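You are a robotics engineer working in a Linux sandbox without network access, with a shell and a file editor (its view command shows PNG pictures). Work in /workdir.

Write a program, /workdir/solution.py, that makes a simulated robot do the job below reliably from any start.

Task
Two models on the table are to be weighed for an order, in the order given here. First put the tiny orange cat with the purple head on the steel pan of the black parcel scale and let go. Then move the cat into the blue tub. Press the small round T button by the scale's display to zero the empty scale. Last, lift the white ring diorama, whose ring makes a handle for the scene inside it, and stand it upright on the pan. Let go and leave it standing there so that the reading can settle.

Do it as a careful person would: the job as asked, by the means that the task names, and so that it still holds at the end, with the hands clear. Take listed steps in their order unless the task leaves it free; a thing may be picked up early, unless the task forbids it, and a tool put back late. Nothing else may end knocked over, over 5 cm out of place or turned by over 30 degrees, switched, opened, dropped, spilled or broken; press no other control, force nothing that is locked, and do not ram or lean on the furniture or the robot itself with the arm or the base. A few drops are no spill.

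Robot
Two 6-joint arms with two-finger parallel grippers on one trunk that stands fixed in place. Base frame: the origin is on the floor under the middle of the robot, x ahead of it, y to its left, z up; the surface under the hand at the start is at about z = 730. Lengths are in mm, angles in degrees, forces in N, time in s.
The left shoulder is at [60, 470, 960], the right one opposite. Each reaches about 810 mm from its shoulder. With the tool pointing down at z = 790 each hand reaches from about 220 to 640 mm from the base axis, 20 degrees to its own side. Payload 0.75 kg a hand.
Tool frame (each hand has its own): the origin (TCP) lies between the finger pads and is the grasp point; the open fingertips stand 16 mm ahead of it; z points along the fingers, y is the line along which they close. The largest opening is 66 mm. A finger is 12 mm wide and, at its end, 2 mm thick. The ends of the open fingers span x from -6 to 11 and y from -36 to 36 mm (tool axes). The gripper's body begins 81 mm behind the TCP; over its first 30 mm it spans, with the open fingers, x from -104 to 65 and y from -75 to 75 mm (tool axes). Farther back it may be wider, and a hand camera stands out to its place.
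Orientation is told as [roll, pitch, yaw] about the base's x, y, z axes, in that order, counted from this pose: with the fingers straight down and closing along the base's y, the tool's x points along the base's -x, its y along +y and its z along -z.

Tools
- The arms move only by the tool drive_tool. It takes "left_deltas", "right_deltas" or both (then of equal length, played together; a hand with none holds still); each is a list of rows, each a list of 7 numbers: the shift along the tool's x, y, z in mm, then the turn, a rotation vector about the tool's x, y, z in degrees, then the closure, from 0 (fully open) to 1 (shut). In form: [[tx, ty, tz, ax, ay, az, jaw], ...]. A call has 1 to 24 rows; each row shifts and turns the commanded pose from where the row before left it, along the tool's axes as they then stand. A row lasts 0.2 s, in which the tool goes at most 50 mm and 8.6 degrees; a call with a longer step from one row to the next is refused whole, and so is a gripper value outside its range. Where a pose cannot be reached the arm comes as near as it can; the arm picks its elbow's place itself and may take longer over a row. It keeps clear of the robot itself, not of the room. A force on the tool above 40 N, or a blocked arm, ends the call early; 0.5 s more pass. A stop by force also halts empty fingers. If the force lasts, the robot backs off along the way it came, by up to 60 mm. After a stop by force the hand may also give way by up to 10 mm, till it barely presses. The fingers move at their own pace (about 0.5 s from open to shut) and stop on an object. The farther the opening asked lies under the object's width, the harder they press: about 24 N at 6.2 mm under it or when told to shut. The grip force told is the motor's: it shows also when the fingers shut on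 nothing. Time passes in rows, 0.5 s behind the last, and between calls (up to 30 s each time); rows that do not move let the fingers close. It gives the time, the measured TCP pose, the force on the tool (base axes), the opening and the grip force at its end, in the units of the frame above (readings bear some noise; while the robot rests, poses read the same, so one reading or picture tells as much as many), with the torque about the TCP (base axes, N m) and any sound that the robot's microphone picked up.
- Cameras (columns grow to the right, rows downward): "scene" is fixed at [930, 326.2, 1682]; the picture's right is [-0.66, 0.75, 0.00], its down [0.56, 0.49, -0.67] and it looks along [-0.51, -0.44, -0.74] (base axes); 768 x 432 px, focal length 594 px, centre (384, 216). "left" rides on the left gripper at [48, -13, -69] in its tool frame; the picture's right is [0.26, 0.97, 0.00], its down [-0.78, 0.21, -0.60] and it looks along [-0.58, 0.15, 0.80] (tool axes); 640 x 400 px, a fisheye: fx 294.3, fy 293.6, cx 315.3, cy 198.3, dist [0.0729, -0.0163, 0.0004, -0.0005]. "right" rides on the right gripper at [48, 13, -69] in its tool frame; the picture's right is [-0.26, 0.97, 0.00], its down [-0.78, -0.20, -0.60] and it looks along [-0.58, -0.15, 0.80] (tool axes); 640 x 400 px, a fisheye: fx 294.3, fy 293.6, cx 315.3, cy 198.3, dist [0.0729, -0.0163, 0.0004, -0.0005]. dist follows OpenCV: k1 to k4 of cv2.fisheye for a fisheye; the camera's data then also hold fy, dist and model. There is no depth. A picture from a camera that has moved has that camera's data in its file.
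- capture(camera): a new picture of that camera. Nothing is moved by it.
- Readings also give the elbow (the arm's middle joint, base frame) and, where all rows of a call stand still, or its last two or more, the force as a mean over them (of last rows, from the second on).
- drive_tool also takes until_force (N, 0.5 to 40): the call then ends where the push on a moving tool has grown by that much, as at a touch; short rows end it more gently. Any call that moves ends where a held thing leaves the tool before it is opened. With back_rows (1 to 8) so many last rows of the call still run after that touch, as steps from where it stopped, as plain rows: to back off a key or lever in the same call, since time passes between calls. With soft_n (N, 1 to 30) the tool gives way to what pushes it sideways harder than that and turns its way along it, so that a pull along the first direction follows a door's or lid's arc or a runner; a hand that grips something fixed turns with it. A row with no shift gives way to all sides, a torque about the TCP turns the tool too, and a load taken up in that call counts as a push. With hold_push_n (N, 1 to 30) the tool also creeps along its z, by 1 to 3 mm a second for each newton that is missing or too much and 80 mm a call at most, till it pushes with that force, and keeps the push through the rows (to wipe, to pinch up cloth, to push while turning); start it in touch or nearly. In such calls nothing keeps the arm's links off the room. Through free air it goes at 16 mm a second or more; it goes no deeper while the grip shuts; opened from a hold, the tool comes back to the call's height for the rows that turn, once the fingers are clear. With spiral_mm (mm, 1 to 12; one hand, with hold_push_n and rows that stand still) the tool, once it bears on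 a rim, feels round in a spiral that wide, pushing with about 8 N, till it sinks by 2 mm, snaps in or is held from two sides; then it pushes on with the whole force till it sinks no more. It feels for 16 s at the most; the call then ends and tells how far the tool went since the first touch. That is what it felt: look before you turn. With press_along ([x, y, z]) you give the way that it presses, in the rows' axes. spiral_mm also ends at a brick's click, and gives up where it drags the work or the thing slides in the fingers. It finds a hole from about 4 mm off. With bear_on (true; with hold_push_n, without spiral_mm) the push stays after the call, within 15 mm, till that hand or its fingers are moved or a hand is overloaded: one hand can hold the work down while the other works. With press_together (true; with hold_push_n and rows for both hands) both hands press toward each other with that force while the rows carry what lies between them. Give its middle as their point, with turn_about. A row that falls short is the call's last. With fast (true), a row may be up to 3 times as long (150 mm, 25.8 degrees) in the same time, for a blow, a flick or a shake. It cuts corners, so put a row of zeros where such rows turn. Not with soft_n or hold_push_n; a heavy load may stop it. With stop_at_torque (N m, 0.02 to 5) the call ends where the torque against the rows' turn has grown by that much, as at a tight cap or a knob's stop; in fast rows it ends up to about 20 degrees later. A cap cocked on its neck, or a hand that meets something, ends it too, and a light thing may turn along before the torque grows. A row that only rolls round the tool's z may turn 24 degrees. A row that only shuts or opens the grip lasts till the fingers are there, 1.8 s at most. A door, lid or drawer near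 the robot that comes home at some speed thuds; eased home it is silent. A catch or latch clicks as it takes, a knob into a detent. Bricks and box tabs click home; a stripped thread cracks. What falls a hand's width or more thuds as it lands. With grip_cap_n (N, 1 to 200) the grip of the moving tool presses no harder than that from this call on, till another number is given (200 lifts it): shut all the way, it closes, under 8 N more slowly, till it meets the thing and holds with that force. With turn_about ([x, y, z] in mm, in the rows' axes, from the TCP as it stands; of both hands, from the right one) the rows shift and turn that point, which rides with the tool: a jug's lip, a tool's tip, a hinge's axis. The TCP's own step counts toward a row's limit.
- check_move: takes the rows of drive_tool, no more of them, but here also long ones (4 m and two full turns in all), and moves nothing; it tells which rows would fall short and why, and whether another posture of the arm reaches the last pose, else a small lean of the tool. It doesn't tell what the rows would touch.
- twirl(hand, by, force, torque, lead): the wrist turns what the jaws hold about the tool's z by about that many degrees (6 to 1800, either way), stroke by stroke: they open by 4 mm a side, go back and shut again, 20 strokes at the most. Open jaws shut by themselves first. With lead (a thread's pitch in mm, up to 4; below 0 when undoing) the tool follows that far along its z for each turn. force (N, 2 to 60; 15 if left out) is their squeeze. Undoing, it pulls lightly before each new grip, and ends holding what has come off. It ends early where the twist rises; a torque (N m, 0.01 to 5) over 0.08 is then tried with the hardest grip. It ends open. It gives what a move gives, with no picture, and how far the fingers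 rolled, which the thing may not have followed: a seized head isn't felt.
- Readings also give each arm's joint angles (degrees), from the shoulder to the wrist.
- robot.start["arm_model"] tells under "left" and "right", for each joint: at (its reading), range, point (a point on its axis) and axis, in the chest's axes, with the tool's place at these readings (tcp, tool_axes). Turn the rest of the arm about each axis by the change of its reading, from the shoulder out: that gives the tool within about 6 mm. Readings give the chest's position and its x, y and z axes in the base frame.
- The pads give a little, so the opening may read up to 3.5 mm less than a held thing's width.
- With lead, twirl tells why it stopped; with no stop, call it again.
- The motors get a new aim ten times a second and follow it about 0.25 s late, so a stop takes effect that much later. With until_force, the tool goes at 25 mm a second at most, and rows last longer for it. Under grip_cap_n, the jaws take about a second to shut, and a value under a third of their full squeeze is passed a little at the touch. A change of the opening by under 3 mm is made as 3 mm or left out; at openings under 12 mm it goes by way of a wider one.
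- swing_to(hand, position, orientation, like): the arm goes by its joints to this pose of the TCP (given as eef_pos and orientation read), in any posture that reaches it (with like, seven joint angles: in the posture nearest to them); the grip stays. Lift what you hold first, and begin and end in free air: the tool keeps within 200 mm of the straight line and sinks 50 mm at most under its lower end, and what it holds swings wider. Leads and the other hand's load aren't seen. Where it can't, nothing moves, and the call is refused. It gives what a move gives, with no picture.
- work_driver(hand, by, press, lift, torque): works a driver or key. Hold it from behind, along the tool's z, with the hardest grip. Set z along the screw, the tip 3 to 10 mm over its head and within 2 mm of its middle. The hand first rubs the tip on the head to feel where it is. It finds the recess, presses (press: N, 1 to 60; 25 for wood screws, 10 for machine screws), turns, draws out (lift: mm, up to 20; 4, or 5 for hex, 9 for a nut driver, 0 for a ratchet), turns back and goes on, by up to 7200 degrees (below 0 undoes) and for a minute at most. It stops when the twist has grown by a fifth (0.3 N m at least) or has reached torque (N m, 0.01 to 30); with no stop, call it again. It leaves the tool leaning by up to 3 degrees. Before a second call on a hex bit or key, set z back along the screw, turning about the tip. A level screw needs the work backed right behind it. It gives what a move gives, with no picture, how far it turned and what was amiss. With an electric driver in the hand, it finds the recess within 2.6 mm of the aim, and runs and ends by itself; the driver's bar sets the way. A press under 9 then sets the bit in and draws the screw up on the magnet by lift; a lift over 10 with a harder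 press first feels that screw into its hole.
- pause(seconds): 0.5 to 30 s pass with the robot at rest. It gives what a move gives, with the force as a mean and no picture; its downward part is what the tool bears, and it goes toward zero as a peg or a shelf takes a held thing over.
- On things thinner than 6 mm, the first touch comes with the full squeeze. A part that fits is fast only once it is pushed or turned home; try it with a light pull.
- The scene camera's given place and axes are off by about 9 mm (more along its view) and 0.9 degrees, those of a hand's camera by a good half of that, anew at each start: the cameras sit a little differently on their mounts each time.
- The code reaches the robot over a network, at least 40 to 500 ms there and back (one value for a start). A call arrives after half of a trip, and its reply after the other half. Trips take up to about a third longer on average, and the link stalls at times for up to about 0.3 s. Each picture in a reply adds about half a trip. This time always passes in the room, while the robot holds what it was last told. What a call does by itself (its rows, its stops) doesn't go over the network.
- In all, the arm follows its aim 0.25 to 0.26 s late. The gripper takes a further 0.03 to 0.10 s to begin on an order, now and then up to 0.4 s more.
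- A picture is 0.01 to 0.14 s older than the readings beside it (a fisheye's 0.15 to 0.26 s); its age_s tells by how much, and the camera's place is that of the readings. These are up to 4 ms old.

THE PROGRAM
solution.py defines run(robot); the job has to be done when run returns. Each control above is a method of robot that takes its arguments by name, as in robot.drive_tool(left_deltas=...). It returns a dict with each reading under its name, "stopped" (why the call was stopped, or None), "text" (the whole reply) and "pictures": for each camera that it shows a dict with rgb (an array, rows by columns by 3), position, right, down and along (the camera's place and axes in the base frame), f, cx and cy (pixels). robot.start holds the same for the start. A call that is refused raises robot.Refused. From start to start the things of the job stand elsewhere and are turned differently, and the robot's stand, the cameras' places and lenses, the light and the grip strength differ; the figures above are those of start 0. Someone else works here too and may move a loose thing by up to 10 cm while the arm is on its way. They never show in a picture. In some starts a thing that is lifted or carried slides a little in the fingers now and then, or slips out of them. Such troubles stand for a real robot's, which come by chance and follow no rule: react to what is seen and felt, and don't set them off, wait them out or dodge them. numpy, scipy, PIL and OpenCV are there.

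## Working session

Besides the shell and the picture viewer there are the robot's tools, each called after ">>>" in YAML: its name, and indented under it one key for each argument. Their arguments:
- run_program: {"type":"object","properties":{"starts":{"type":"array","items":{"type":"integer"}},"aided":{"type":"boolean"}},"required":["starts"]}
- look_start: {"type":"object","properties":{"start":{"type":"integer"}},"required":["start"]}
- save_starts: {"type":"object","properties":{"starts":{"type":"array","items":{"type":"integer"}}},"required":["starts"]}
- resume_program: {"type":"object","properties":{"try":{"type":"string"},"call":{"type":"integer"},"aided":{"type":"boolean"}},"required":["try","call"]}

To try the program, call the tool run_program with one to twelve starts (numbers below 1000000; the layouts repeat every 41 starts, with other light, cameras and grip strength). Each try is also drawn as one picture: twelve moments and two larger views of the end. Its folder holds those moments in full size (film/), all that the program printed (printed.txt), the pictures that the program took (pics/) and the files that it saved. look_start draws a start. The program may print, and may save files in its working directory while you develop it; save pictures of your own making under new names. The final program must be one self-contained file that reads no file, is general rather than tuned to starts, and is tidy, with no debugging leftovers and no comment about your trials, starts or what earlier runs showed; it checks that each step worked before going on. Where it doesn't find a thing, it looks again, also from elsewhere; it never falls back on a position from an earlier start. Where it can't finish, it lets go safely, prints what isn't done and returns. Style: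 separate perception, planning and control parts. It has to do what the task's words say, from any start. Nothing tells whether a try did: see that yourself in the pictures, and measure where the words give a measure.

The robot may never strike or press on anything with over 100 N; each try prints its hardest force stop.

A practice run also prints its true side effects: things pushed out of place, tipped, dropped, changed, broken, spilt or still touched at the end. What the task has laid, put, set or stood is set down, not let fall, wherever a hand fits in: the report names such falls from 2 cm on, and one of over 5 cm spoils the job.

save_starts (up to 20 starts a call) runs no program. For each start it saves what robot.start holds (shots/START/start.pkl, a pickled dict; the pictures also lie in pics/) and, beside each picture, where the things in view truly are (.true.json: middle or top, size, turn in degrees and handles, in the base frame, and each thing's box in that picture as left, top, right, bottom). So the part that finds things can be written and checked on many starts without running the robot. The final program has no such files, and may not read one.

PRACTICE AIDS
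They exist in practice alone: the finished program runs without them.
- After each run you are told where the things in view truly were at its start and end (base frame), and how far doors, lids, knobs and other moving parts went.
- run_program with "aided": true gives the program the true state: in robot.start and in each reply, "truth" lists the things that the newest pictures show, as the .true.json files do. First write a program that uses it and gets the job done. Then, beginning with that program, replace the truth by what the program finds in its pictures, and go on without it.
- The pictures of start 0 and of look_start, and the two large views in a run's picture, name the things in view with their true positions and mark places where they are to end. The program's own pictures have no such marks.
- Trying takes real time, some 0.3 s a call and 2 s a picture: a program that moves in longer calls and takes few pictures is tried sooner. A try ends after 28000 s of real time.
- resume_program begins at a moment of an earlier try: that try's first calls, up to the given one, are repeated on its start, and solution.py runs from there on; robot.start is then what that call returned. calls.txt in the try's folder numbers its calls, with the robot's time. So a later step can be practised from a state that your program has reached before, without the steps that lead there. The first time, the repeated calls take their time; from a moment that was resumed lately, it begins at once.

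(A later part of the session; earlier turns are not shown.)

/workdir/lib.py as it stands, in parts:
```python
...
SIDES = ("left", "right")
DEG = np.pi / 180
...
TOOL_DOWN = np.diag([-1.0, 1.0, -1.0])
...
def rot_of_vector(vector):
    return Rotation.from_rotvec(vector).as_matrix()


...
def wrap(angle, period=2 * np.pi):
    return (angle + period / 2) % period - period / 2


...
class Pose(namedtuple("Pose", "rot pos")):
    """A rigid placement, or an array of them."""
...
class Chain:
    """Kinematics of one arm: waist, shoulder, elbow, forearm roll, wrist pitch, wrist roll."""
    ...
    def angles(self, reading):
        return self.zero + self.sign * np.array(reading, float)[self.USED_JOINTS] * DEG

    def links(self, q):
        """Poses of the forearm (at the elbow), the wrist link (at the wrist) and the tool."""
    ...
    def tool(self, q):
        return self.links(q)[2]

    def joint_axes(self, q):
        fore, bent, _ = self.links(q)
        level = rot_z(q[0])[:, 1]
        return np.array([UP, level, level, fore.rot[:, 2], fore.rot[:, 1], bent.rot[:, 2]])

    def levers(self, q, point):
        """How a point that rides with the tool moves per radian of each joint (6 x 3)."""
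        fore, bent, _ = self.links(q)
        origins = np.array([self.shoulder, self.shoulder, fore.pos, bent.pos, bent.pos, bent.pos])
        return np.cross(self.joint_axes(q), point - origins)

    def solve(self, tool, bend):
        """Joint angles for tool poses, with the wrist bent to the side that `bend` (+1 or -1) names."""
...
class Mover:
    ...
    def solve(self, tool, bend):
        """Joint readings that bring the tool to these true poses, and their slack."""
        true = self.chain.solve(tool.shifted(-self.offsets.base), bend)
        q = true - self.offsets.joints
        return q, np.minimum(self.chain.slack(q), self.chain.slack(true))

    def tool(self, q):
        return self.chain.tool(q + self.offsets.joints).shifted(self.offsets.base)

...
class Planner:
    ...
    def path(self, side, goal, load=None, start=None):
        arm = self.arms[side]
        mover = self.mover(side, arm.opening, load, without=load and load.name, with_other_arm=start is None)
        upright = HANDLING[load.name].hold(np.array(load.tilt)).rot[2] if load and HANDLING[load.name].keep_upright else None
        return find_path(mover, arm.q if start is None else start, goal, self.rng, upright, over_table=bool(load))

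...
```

View /workdir/runs/009_start4/film.png

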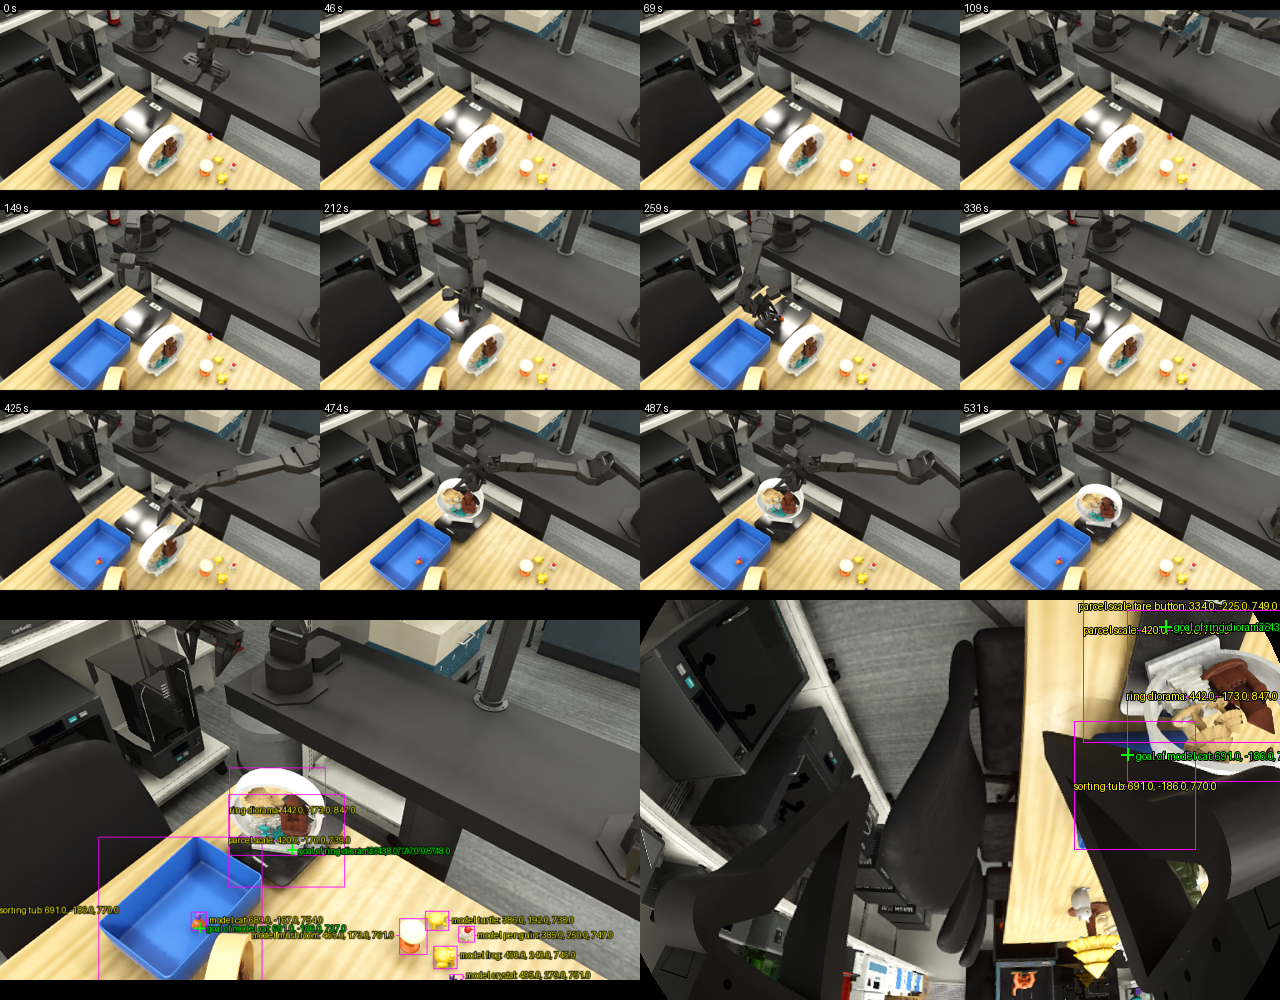

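```bash
cd /workdir && cut -c1-150 runs/009_start4/notes.txt | sed -n '151,400p' | grep -v "digest\|path \|setback" | head -120
```

```text
[119 t319] lower True at -12.5 of first 
[120 t322] grip right 48 -> 48.0 
[121 t326] follow right pace 7 err [2.  2.6 5.9] Fz -8.7 w 48.0 
[123 t330] press right pos [ 337.3 -228.   766.8] az/tilt [50.  0.] q [ 40.2  37.2 105.5   4.6  37.4  -2.7] (0.1s)
[124 t332] grip right 66 -> 65.9 
[125 t335] follow right pace 36 err [ 1.9 -0.7  1.4] Fz -6.4 w 65.9 
[128 t339] follow right pace 36 err [ 0.2 -0.6 -0.6] Fz -5.2 w 65.9 
[131 t344] follow right pace 36 err [-0.2 -1.2  1. ] Fz -4.9 w 65.9 
[133 t348] follow right pace 36 err [-1.   0.8 -0.7] Fz -6.0 w 65.9 
[135 t350] follow right pace 7 err [-3.4 -1.6 -1.3] Fz 0.9 w 65.9 
[136 t352] follow right pace 7 err [0.1 0.3 0.5] Fz 1.8 w 65.9 
[137 t356] follow right pace 7 err [3.3 2.  2.2] Fz 6.2 w 65.9 
[138 t358] follow right pace 7 err [ 0.3 -1.2 -1. ] Fz 4.9 w 65.9 
[140 t360] grip right 0 -> 0.0 
[141 t362] follow right pace 7 err [-1.1 -2.   1.1] Fz 6.0 w 0.0 
[142 t364] follow right pace 7 err [-1.8 -0.5 -2. ] Fz 5.1 w 0.0 
[143 t366] follow right pace 7 err [-1.6  0.9 -2. ] Fz -6.6 w 0.0 
[144 t367] follow right pace 7 err [ 0.7  1.5 -0. ] Fz -10.3 w 0.0 
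[145 t369] follow right pace 7 err [1.5 0.8 1.4] Fz 6.2 w 0.0 
[146 t371] follow right pace 7 err [ 1.2 -0.7  0.9] Fz 5.7 w 0.0 
[147 t373] SOUND heard: click
[147 t373] follow right pace 7 err [ 1.  -1.   0.5] Fz 7.6 w 0.0 
[148 t374] follow right pace 7 err [ 1.2 -0.6  2.8] Fz 11.7 w 0.0 
[149 t376] follow right pace 7 err [ 1.3 -0.5  5.7] Fz 18.7 w 0.0 
[150 t378] follow right pace 7 err [-0.  0.  0.] Fz 10.4 w 0.0 
[150 t378] lower True at -6.3 of first 
[153 t385] grip right 66 -> 65.9 
[154 t385] pick_up left pos [541.   20.9 928. ] az/tilt [-11.2  55. ] q [-52.9  52.2  58.7  61.1  38.5 -78.8] (0.1s)
[157 t394] follow right pace 36 err [2.1 0.8 2.2] Fz 3.1 w 65.9 
[157 t394] grip left 66 -> 65.9 
[158 t398] follow left pace 36 err [-1.6 -0.8  2.5] Fz -4.0 w 65.9 
[161 t402] follow left pace 36 err [ 1.9 -0.6 -0.2] Fz -2.6 w 65.9 
[164 t407] follow left pace 36 err [-0.4  0.1 -1.2] Fz -1.8 w 65.9 
[166 t411] follow left pace 36 err [-1.  -1.3 -1. ] Fz -1.1 w 65.9 
[168 t415] follow left pace 36 err [ 0.9  1.  -0.4] Fz 2.1 w 65.9 
[170 t417] follow left pace 7 err [ 0.1 -1.9 -0.4] Fz 0.9 w 65.9 
[171 t421] follow left pace 7 err [-1.   2.  -0.9] Fz 1.7 w 65.9 
[172 t423] follow left pace 7 err [ 1.4 -1.1  1.3] Fz 1.5 w 65.9 
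[173 t425] follow left pace 7 err [ 0.8 -1.5  0.7] Fz -3.6 w 65.9 
[175 t428] follow left pace 7 err [-1.4  0.3 -0.1] Fz 2.4 w 65.9 
[176 t431] follow left pace 7 err [ 0.6 -0.   0.2] Fz 1.8 w 65.9 
[177 t434] grip left 0 -> 43.5 
[178 t437] follow left pace 7 err [ 0.  -1.5 -8.8] Fz -10.3 w 43.5 
[178 t437] set_down left pos [ 439.4 -177.6  944.1] az/tilt [-60.  55.] q [-60.2  68.8  24.    1.7  32.4   0.9] height -0 nodes 3 (0.3s)
[179 t442] follow left pace 22 err [-0.8  2.1 -7.4] Fz -3.2 w 43.5 
[182 t448] follow left pace 22 err [-0.3 -1.   2.5] Fz -3.7 w 43.5 
[185 t454] follow left pace 22 err [ 2.3  1.1 -1.1] Fz -3.9 w 43.5 
[188 t457] STOPPED stopped in row 7 (left hand): the force on the tool passed its limit at 40 N (the readings are from after the stop); the commanded 
[188 t457] set_down left pos [ 439.3 -177.6  944.1] az/tilt [-60.  55.] q [-60.2  68.2  25.2   1.6  32.1   1.3] height -0 nodes 2 (0.0s)
[190 t460] STOPPED stopped in row 3 (left hand): the force on the tool passed its limit at 40 N (the readings are from after the stop); the commanded 
[190 t460] set_down left pos [ 439.3 -177.6  944.1] az/tilt [-60.  55.] q [-60.2  68.2  25.2   1.6  32.1   1.3] height -0 nodes 2 (0.0s)
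[192 t462] STOPPED stopped in row 4 (left hand): the force on the tool passed its limit at 40 N (the readings are from after the stop); the commanded 
[192 t462] set_down left pos [ 439.3 -177.6  944.1] az/tilt [-60.  55.] q [-60.2  68.2  25.2   1.6  32.1   1.3] height -0 nodes 2 (0.1s)
[194 t464] STOPPED stopped in row 4 (left hand): the force on the tool passed its limit at 40 N (the readings are from after the stop); the commanded 
[194 t464] set_down left pos [ 439.3 -177.6  944.1] az/tilt [-60.  55.] q [-60.2  68.2  25.2   1.6  32.1   1.3] height -0 nodes 2 (0.0s)
[196 t467] follow left pace 22 err [-1.9 -1.2 -0.6] Fz -1.0 w 43.5 
[199 t470] STOPPED stopped in row 7 (left hand): the force on the tool passed its limit at 40 N (the readings are from after the stop); the commanded 
[199 t470] set_down left pos [ 439.3 -177.5  944.1] az/tilt [-60.  55.] q [-60.2  67.9  25.8   1.5  31.8   1.5] height -0 nodes 2 (0.0s)
[201 t473] follow left pace 22 err [-0.3 -0.5 -0.6] Fz -9.9 w 43.5 
[204 t476] STOPPED stopped in row 4 (left hand): the force on the tool passed its limit at 40 N (the readings are from after the stop); the commanded 
[204 t476] set_down left pos [ 439.3 -177.5  944.1] az/tilt [-60.  55.] q [-60.1  67.6  26.5   1.3  31.4   1.7] height -0 nodes 2 (0.0s)
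[206 t478] STOPPED stopped in row 4 (left hand): the force on the tool passed its limit at 40 N (the readings are from after the stop); the commanded 
[206 t478] set_down left pos [ 439.3 -177.5  944.1] az/tilt [-60.  55.] q [-60.1  67.6  26.5   1.3  31.4   1.7] height -0 nodes 2 (0.1s)
[208 t481] follow left pace 22 err [ 0.8  0.3 -1.1] Fz -5.8 w 43.5 
[211 t484] STOPPED stopped in row 7 (left hand): the force on the tool passed its limit at 40 N (the readings are from after the stop); the commanded 
[211 t484] set_down left pos [ 439.3 -177.5  944.1] az/tilt [-60.  55.] q [-60.1  67.4  26.7   1.2  31.3   1.8] height -0 nodes 2 (0.1s)
[213 t487] follow left pace 22 err [ 0.4 -0.4  0.6] Fz -10.3 w 43.5 
[216 t489] STOPPED stopped in row 3 (left hand): the force on the tool passed its limit at 40 N (the readings are from after the stop); the commanded 
[216 t489] set_down left pos [ 439.2 -177.5  944.1] az/tilt [-60.  55.] q [-60.1  67.3  27.    1.2  31.1   1.9] height -0 nodes 2 (0.0s)
[218 t492] follow left pace 22 err [-0.2  0.7 -1.4] Fz -2.9 w 43.5 
[221 t496] follow left pace 7 err [-0.9  0.9 -0.7] Fz -2.2 w 43.5 
[222 t498] follow left pace 7 err [ 0.9  0.3 -0.4] Fz -0.2 w 43.5 
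[223 t499] follow left pace 7 err [ 0.1  0.8 -5.2] Fz -0.1 w 43.5 
[224 t501] follow left pace 7 err [ 0.8 -1.1  3.2] Fz -3.3 w 43.5 
[225 t503] follow left pace 7 err [ 1.  -0.5  0.6] Fz 6.5 w 43.5 
[226 t505] follow left pace 7 err [ 1.1 -1.9  4.8] Fz 0.9 w 43.5 
[227 t506] follow left pace 7 err [ 0.3 -0.9  1.2] Fz 2.0 w 43.5 
[227 t506] lower True at -9.0 of first 
[228 t509] grip left 66 -> 65.6 
[229 t513] follow left pace 7 err [ 1.5 -0.7 15.6] Fz -5.5 w 65.6 
[234 t531] follow left pace 36 err [-2.5 -2.4 -3.7] Fz 2.8 w 65.6 
```

```bash
cd /workdir && cat > dev/lg.py <<'E'
import sys,pickle,glob;sys.path[:0]=['dev','.']
from lib import *
np.set_printoptions(precision=1,suppress=True,linewidth=220)
def load(d):
    L=pickle.load(open(glob.glob('runs/'+d+'*/log.pkl')[0] if not d.startswith('runs') else d+'/log.pkl','rb'))
    return L
def unpack(r):
    if isinstance(r,dict) and r.get('pictures'):
        r=dict(r,pictures={c:dict(p,rgb=cv2.imdecode(p['rgb'],1)) for c,p in r['pictures'].items()})
    return r
if __name__=='__main__':
    L=load(sys.argv[1]);h=sys.argv[2]
    for i in range(int(sys.argv[3]),int(sys.argv[4])+1):
        n,kw,r=L[i]
        if n=='capture' or isinstance(r,str): continue
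        print(i,n[:5],len(kw.get(h+'_deltas',[])),np.array(r[h+'_eef_pos']),np.array(r[h+'_joint angles'])[[0,1,3,4,5,6]],np.array(r.get(h+'_mean force',r[h+'_wrist_force'])),np.array(r[h+'_ft_torque'])*10,(r['stopped'] or '')[:18])
E
python3 dev/lg.py 009 left 176 229
```

```text
176 drive 8 [537.5  17.8 929.9] [ 53.1  41.4  69.1 -61.2  38.9  78.4] [-12.7  14.5   1.8] [ 2.5 -0.3  3.6] 
177 drive 10 [538.8  17.  930.1] [ 53.   41.6  68.7 -61.1  39.   78.4] [-11.5  15.    1.7] [-0.9 -2.2 -1.1] 
178 drive 15 [537.1  16.9 953. ] [ 53.2  39.9  67.1 -57.3  41.   73.5] [  1.9  -0.7 -10.3] [-2.3 -1.7 -3.6] 
179 drive 20 [482.2 -78.2 988.5] [ 59.7  43.6  52.7 -41.8  41.3  50.4] [-10.4  18.4  -3.2] [2.4 0.2 2. ] 
182 drive 20 [ 459.7 -132.7  983.3] [ 60.1  50.4  39.9 -21.4  39.9  24.1] [-11.8  21.7  -3.7] [-3.3 -3.  -1.2] 
185 drive 20 [ 437.  -176.8  972.5] [60.2 58.4 27.5 -2.5 39.6 -0.6] [-15.3  27.4  -3.9] [2.2 0.3 0.4] 
188 drive 10 [ 434.1 -177.3  971.5] [60.2 57.7 29.  -1.3 38.8 -1.4] [-4.1  6.1 -1.8] [-0.7 -1.5  0.1] stopped in row 7 (
189 swing 0 [ 433.2 -178.2  971.3] [60.2 57.7 29.  -0.7 38.6 -2.1] [-7.5 12.7 -6.5] [-3.4 -2.7  0.3] 
190 drive 5 [ 432.  -177.   969.2] [60.2 57.3 30.  -0.6 38.5 -2.1] [-3.3  6.4 -0.3] [-0.2 -1.3  0.1] stopped in row 3 (
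191 swing 0 [ 431.1 -177.6  968.9] [60.2 57.3 30.   0.  38.5 -2.8] [-0.2  0.  -3.7] [ 2.  -0.5  0.4] 
192 drive 5 [ 432.2 -177.2  967.9] [60.2 57.3 30.3 -0.5 38.1 -2.2] [ 20.1 -34.6  -1.4] [ 0.  -0.8  0.1] stopped in row 4 (
193 swing 0 [ 430.9 -177.7  967.9] [60.2 57.3 30.3  0.1 38.2 -2.9] [  6.9 -14.    0.8] [4.1 1.4 0.3] 
194 drive 5 [ 432.4 -177.7  973.4] [60.2 56.9 30.5 -0.4 37.7 -2.3] [ 19.4 -32.6  -1.2] [-2.  -1.8 -0.1] stopped in row 4 (
195 swing 0 [ 431.1 -178.5  973.5] [60.2 56.9 30.5  0.2 37.6 -3.1] [-5.1  7.9 -5.3] [-1.1 -1.5  0. ] 
196 drive 5 [ 432.2 -177.1  971.4] [60.2 56.9 30.7 -0.6 37.7 -2.4] [-4.8  8.7 -1. ] [ 1.2  1.4 -0.2] 
199 drive 12 [ 432.3 -175.2  956.2] [60.2 56.8 33.4 -1.1 35.9 -1.7] [-1.2  1.8 -3. ] [-2.8 -2.7  0. ] stopped in row 7 (
200 swing 0 [ 432.4 -174.4  954.1] [60.2 56.8 33.6 -1.4 36.  -1.3] [ 12.2 -20.9   1.3] [3.1 2.5 0.1] 
201 drive 5 [ 433.3 -175.7  971.2] [60.2 56.7 30.9 -1.5 37.9 -1. ] [ 2.7 -4.7 -9.9] [-3.8 -1.3  0. ] 
204 drive 14 [ 432.8 -174.6  967.6] [60.2 56.5 31.8 -1.4 37.7 -1.1] [-6.8 10.4 -3.1] [-3.  -2.9  0.2] stopped in row 4 (
205 swing 0 [ 432.5 -174.3  966.2] [60.2 56.5 32.1 -1.4 37.6 -1.1] [ 11.9 -21.8   1. ] [4.6 2.1 0.3] 
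206 drive 4 [ 433.8 -174.3  976.8] [60.2 55.6 32.4 -1.9 37.  -1.2] [ 12.4 -21.8  -3.7] [2.2 0.2 0.3] stopped in row 4 (
207 swing 0 [ 433.3 -173.9  973.9] [60.2 55.5 32.9 -1.8 36.8 -1.2] [ 12.6 -22.6   1.5] [4.1 2.1 0. ] 
208 drive 4 [ 434.2 -174.2  970.9] [60.2 56.3 31.8 -1.8 37.4 -1.4] [-17.7  29.4  -5.8] [-3.6 -2.4  0.4] 
211 drive 12 [ 432.3 -173.9  957.7] [60.1 56.  34.6 -1.1 35.4 -2. ] [ 4.7 -9.9  0.6] [-1.1 -1.4  0. ] stopped in row 7 (
212 swing 0 [ 431.6 -173.5  956.6] [60.1 56.  34.7 -1.  35.7 -2. ] [ 10.8 -21.3   0.5] [3.2 1.2 0.4] 
213 drive 5 [ 433.6 -174.7  972.5] [60.1 56.1 32.  -1.5 37.1 -1.4] [ -0.3   0.9 -10.3] [-4.3 -2.   0. ] 
216 drive 12 [ 432.8 -173.4  970.3] [60.1 55.7 33.1 -1.4 36.8 -1.4] [-0.7  0.   0.3] [ 0.2 -1.1  0.4] stopped in row 3 (
217 swing 0 [ 432.3 -173.2  969.5] [60.1 55.7 33.1 -1.3 37.  -1.4] [ 1.9 -6.  -4.1] [-3.3 -2.7  0.3] 
218 drive 4 [ 432.9 -173.3  970.5] [60.1 55.7 32.9 -1.5 37.2 -1.4] [-10.9  19.7  -2.9] [ 0.5  0.8 -0.1] 
221 drive 12 [ 431.9 -173.   954.2] [60.1 55.7 35.8 -0.9 34.6 -2.5] [ 14.  -25.4  -2.2] [ 0.9  1.3 -0.1] 
222 drive 6 [ 433.6 -173.7  951.5] [60.1 55.7 36.8 -1.5 32.7 -1.6] [ 14.1 -24.1  -0.2] [ 4.   2.9 -0.2] 
223 drive 4 [ 432.8 -173.2  943.7] [60.1 55.7 38.3 -1.4 31.5 -1.6] [-0.8  0.3 -0.1] [-1.5 -2.1  0.2] 
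224 drive 6 [ 433.4 -175.1  949.1] [60.1 55.7 37.5 -1.3 31.5 -1.6] [-16.4  29.1  -3.3] [-2.5 -1.1 -0.3] 
225 drive 5 [ 433.6 -174.6  943.5] [60.1 55.7 38.8 -1.5 30.1 -1.2] [ 11.7 -18.8   6.5] [4.  4.  0.2] 
226 drive 6 [ 433.6 -176.   944.7] [60.1 55.7 38.9 -1.3 29.3 -1.8] [ 0.9 -2.7  0.9] [-2.3 -2.4  0.3] 
227 drive 4 [ 433.9 -176.9  945.9] [60.1 55.7 38.9 -1.2 28.9 -1.8] [ 1.1 -1.6  2. ] [3.5 2.3 0.1] 
228 drive 7 [ 434.4 -176.9  942. ] [60.1 55.7 39.8 -1.3 27.6 -1.8] [-2.1  2.8 -0.4] [-2.2 -2.4 -0.3] 
229 drive 19 [ 435.9 -177.2  993.5] [60.1 54.1 34.2 -1.9 33.  -1. ] [ 4.2 -6.5 -5.5] [-0.8 -0.2  0.1] 
```

```bash
cd /workdir && cat > dev/f1.py <<'E'
import sys;sys.path[:0]=['dev','.']
from lg import *
np.set_printoptions(precision=2)
def tau(ch,q,F,T):
    return ch.levers(q,ch.tool(q).pos)@np.array(F)/1000+ch.joint_axes(q)@np.array(T)
L=load('009');st=L[0][2]
for h in SIDES:
    ch=Chain(st['arm_model'][h],np.array(st['chest position']));cmd=None;R=[]
    for i,(n,kw,r) in enumerate(L[1:],1):
        if n=='swing_to' and kw['hand']==h: cmd=Pose(Rotation.from_euler('xyz',kw['orientation'],degrees=True).as_matrix()@TOOL_DOWN,np.array(kw['position']))
        elif n=='drive_tool' and h+'_deltas' in kw:
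            if cmd is not None:
                for row in kw[h+'_deltas']: cmd=cmd@Pose(rot_of_vector(np.array(row[3:6])*DEG),np.array(row[:3]))
            if r['stopped'] or 'hold_push_n' in kw: cmd=None
        else: continue
        if cmd is None or h+'_mean force' not in r: continue
        q=ch.angles(r[h+'_joint angles']);e=wrap(q-ch.solve(cmd,np.sign(q[4])))/DEG;t=tau(ch,q,r[h+'_mean force'],r[h+'_ft_torque'])
        reach=np.linalg.norm((ch.links(q)[1].pos-ch.shoulder)[:2]);R.append([i,reach,*e,*t,q[2]/DEG,np.linalg.norm(r[h+'_mean force'])])
        if h=='left' and i>155: print(i,int(reach),int(q[2]/DEG),e,t,int(R[-1][-1]))
    R=np.array(R)
    for j in range(6):
        c=np.linalg.lstsq(np.c_[R[:,2+j],R[:,1]/500,np.ones(len(R))],R[:,8+j],rcond=None);print(h,j,c[0],'res %.2f'%np.sqrt(c[1][0]/len(R)),'tau range',np.percentile(R[:,8+j],[3,97]))
ch=Chain(st['arm_model']['left'],np.array(st['chest position']));print(ch.upper,ch.fore,ch.hand)
for d in sorted(glob.glob('runs/005_*')):
    st,_,logs=pickle.load(open(d+'/log.pkl','rb'))
    for h in SIDES:
        ch=Chain(st['arm_model'][h],np.array(st['chest position']))
        T=np.array([tau(ch,qm,mf or f,t) for q0,q,qm,f,t,mf in logs[h]]);print(d[-7:],h,T.min(0),T.max(0))
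E
python3 dev/f1.py
```

```text
158 282 101 [ 0.12 -0.23  1.03 -0.46  0.3   0.34] [ 0.88  0.97  4.51 -0.2   2.86 -0.03] 12
161 342 92 [ 0.08  0.14  0.61 -0.26  0.35  0.09] [ 1.3   0.41  3.95 -0.41  2.65 -0.08] 12
164 393 84 [ 0.2   0.15  0.71 -0.63  0.25  0.31] [ 1.58  0.35  4.05 -0.65  2.88 -0.08] 13
166 444 75 [-0.04  0.4   0.52 -0.65  0.62  0.49] [ 2.14 -0.13  3.74 -0.73  2.67 -0.1 ] 15
168 491 67 [ 0.15  0.34  0.71 -0.63  0.29  0.38] [ 2.53 -1.04  3.13 -0.6   2.91 -0.1 ] 17
170 494 66 [ 0.09  0.48  0.6  -0.47 -0.04  0.15] [ 2.53 -0.66  3.43 -0.71  2.37 -0.06] 17
171 508 62 [-0.18  0.24  1.01 -0.09  0.18 -0.21] [ 1.62 -0.51  3.55 -0.59  2.91  0.04] 18
172 511 61 [ 0.01  0.48  0.4  -0.63  0.31 -0.02] [ 2.26 -0.68  3.39 -0.62  2.76 -0.06] 18
173 511 61 [ 0.06  2.52 -0.35 -0.39  0.29  0.48] [-1.2   2.1  -1.32  0.28 -1.76  0.11] 13
175 518 59 [-0.26  0.28  0.86 -0.17  0.39 -0.54] [ 1.52 -0.84  3.12 -0.6   2.77 -0.04] 17
176 523 57 [-0.22  0.38  0.58 -0.73  0.29  0.46] [ 1.54 -0.37  3.62 -0.61  2.95  0.01] 19
177 524 57 [-0.12  0.58  0.18 -0.83  0.39  0.46] [ 1.86 -0.74  3.17 -0.41  2.5   0.02] 19
178 524 55 [ 0.11  3.4   0.79 -0.52 -0.34  0.23] [ 0.19  6.37  3.6  -0.85 -0.14  0.04] 10
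179 548 41 [-0.01  0.62  1.18  0.19  0.2  -0.54] [ 2.28  1.8   4.73 -0.37  3.67  0.05] 21
182 569 28 [ 0.02  0.65  0.85  0.06  0.29 -0.25] [ 1.44  1.65  4.25 -0.02  3.3   0.04] 25
185 585 16 [ 0.03  1.32 -0.29  0.77  1.18 -0.6 ] [0.47 2.75 4.98 0.12 4.49 0.05] 31
196 583 19 [ 0.03  1.11  0.36 -0.22  0.46  0.44] [ 0.13  0.83  1.67 -0.04  1.48 -0.04] 9
201 583 19 [ 0.02  3.99  0.24 -0.24  0.49  0.02] [-0.03  7.03  3.61 -0.11  0.59 -0.07] 11
208 582 20 [-0.22  1.19  0.09  0.28  0.53 -0.25] [-0.38  3.54  5.9  -0.08  4.49 -0.01] 34
213 582 20 [-0.1   4.15 -0.03  0.27  0.33 -0.39] [ 0.13  7.17  4.38 -0.05  1.31 -0.04] 10
218 581 21 [-0.09  1.    0.51  0.37  0.35 -0.62] [ 0.33  1.97  3.87 -0.01  3.17 -0.03] 22
221 581 24 [-0.13  3.59 -0.74  0.06  1.41  0.09] [-0.45  1.59 -2.51 -0.13 -2.93 -0.05] 29
222 581 25 [-0.01  2.97 -0.48  0.22  0.93 -0.06] [ 0.04  0.38 -3.01 -0.03 -2.69 -0.02] 27
223 580 27 [-0.01  1.18  0.58  0.13  0.24 -0.08] [-0.38 -0.15 -0.1   0.05 -0.14  0.07] 0
224 580 26 [-0.01  0.91  0.38  0.05  0.74 -0.1 ] [ 0.29  2.57  5.64 -0.01  4.07 -0.01] 33
225 580 27 [-0.01  0.82  0.24  0.26 -0.16 -0.51] [ 0.55 -4.71 -5.52 -0.05 -3.04 -0.13] 23
226 580 27 [-0.02  0.73  0.98  0.07 -0.48  0.07] [-0.4  -1.06 -1.13  0.04 -0.79  0.06] 2
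227 580 27 [-0.02  1.09  0.34 -0.1   0.93  0.18] [ 0.14 -1.1  -0.77 -0.   -0.13 -0.02] 2
228 579 28 [-0.02  1.09  1.24 -0.   -0.37  0.18] [-0.32  0.07  0.36  0.06  0.13  0.1 ] 3
229 577 23 [ 0.    2.86  0.93  0.47 -0.29 -0.42] [ 0.26  4.29  1.77 -0.    0.06 -0.03] 9
234 230 110 [-0.48  1.36 -0.25  0.08 -0.05 -0.02] [-0.34 -0.22 -3.92 -0.29 -2.63 -0.01] 12
left 0 [ 2.9  -0.56  1.3 ] res 1.02 tau range [-0.83  2.53]
left 1 [ 1.32  0.99 -1.6 ] res 1.71 tau range [-1.23  6.96]
left 2 [ 2.78  3.78 -3.16] res 2.66 tau range [-4.23  5.6 ]
left 3 [ 0.55  0.2  -0.37] res 0.22 tau range [-0.73  0.27]
left 4 [ 0.14  2.36 -1.11] res 2.30 tau range [-2.9   4.49]
left 5 [ 0.    0.05 -0.06] res 0.05 tau range [-0.1   0.09]
right 0 [ 2.81 -0.45  0.67] res 0.84 tau range [-1.66  1.7 ]
right 1 [ 0.82  1.11 -1.75] res 1.76 tau range [-3.83  3.61]
right 2 [ 6.28  0.18 -3.13] res 2.69 tau range [-5.38  5.95]
right 3 [ 0.17 -0.14  0.12] res 0.20 tau range [-0.44  0.37]
right 4 [ 1.14  1.93 -1.28] res 2.66 tau range [-4.21  4.45]
right 5 [ 0.01 -0.05  0.06] res 0.05 tau range [-0.08  0.11]
305.8645615300995 299.99089986197913 199.72345881242893
_start0 left [-2.14 -2.46 -5.4  -0.3  -3.96 -0.08] [1.24 3.38 6.26 0.3  5.86 0.09]
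_start0 right [-1.55 -3.25 -4.42 -0.63 -3.04 -0.12] [1.47 4.42 6.09 0.66 4.89 0.06]
start17 left [-2.05 -2.45 -6.68 -0.18 -5.59 -0.08] [1.04 3.35 6.54 0.43 5.53 0.11]
start17 right [-3.03 -3.08 -4.19 -0.46 -4.04 -0.13] [1.05 3.28 6.49 0.49 5.09 0.12]
start23 left [-0.96 -2.87 -5.86 -0.45 -3.99 -0.07] [0.86 3.94 7.09 0.58 4.95 0.1 ]
start23 right [-1.28 -3.49 -4.48 -0.59 -2.85 -0.12] [2.52 3.92 6.47 0.66 5.59 0.08]
start25 left [-1.79 -2.4  -6.96 -0.31 -6.1  -0.11] [1.04 2.94 6.5  0.57 4.87 0.09]
start25 right [-2.5  -4.13 -5.82 -0.63 -4.61 -0.09] [1.69 4.61 7.85 0.83 6.32 0.08]
_start4 left [-3.32 -2.37 -5.77 -0.38 -4.74 -0.1 ] [2.31 3.33 5.23 0.52 4.87 0.15]
_start4 right [-0.82 -3.59 -5.44 -0.81 -4.38 -0.15] [2.32 3.77 7.07 0.31 6.2  0.11]
_start9 left [-1.61 -2.65 -6.39 -0.51 -5.01 -0.08] [0.55 3.78 6.44 0.84 5.42 0.13]
_start9 right [-1.8  -3.1  -5.78 -0.35 -4.6  -0.07] [1.56 3.82 6.18 0.36 5.22 0.09]
```

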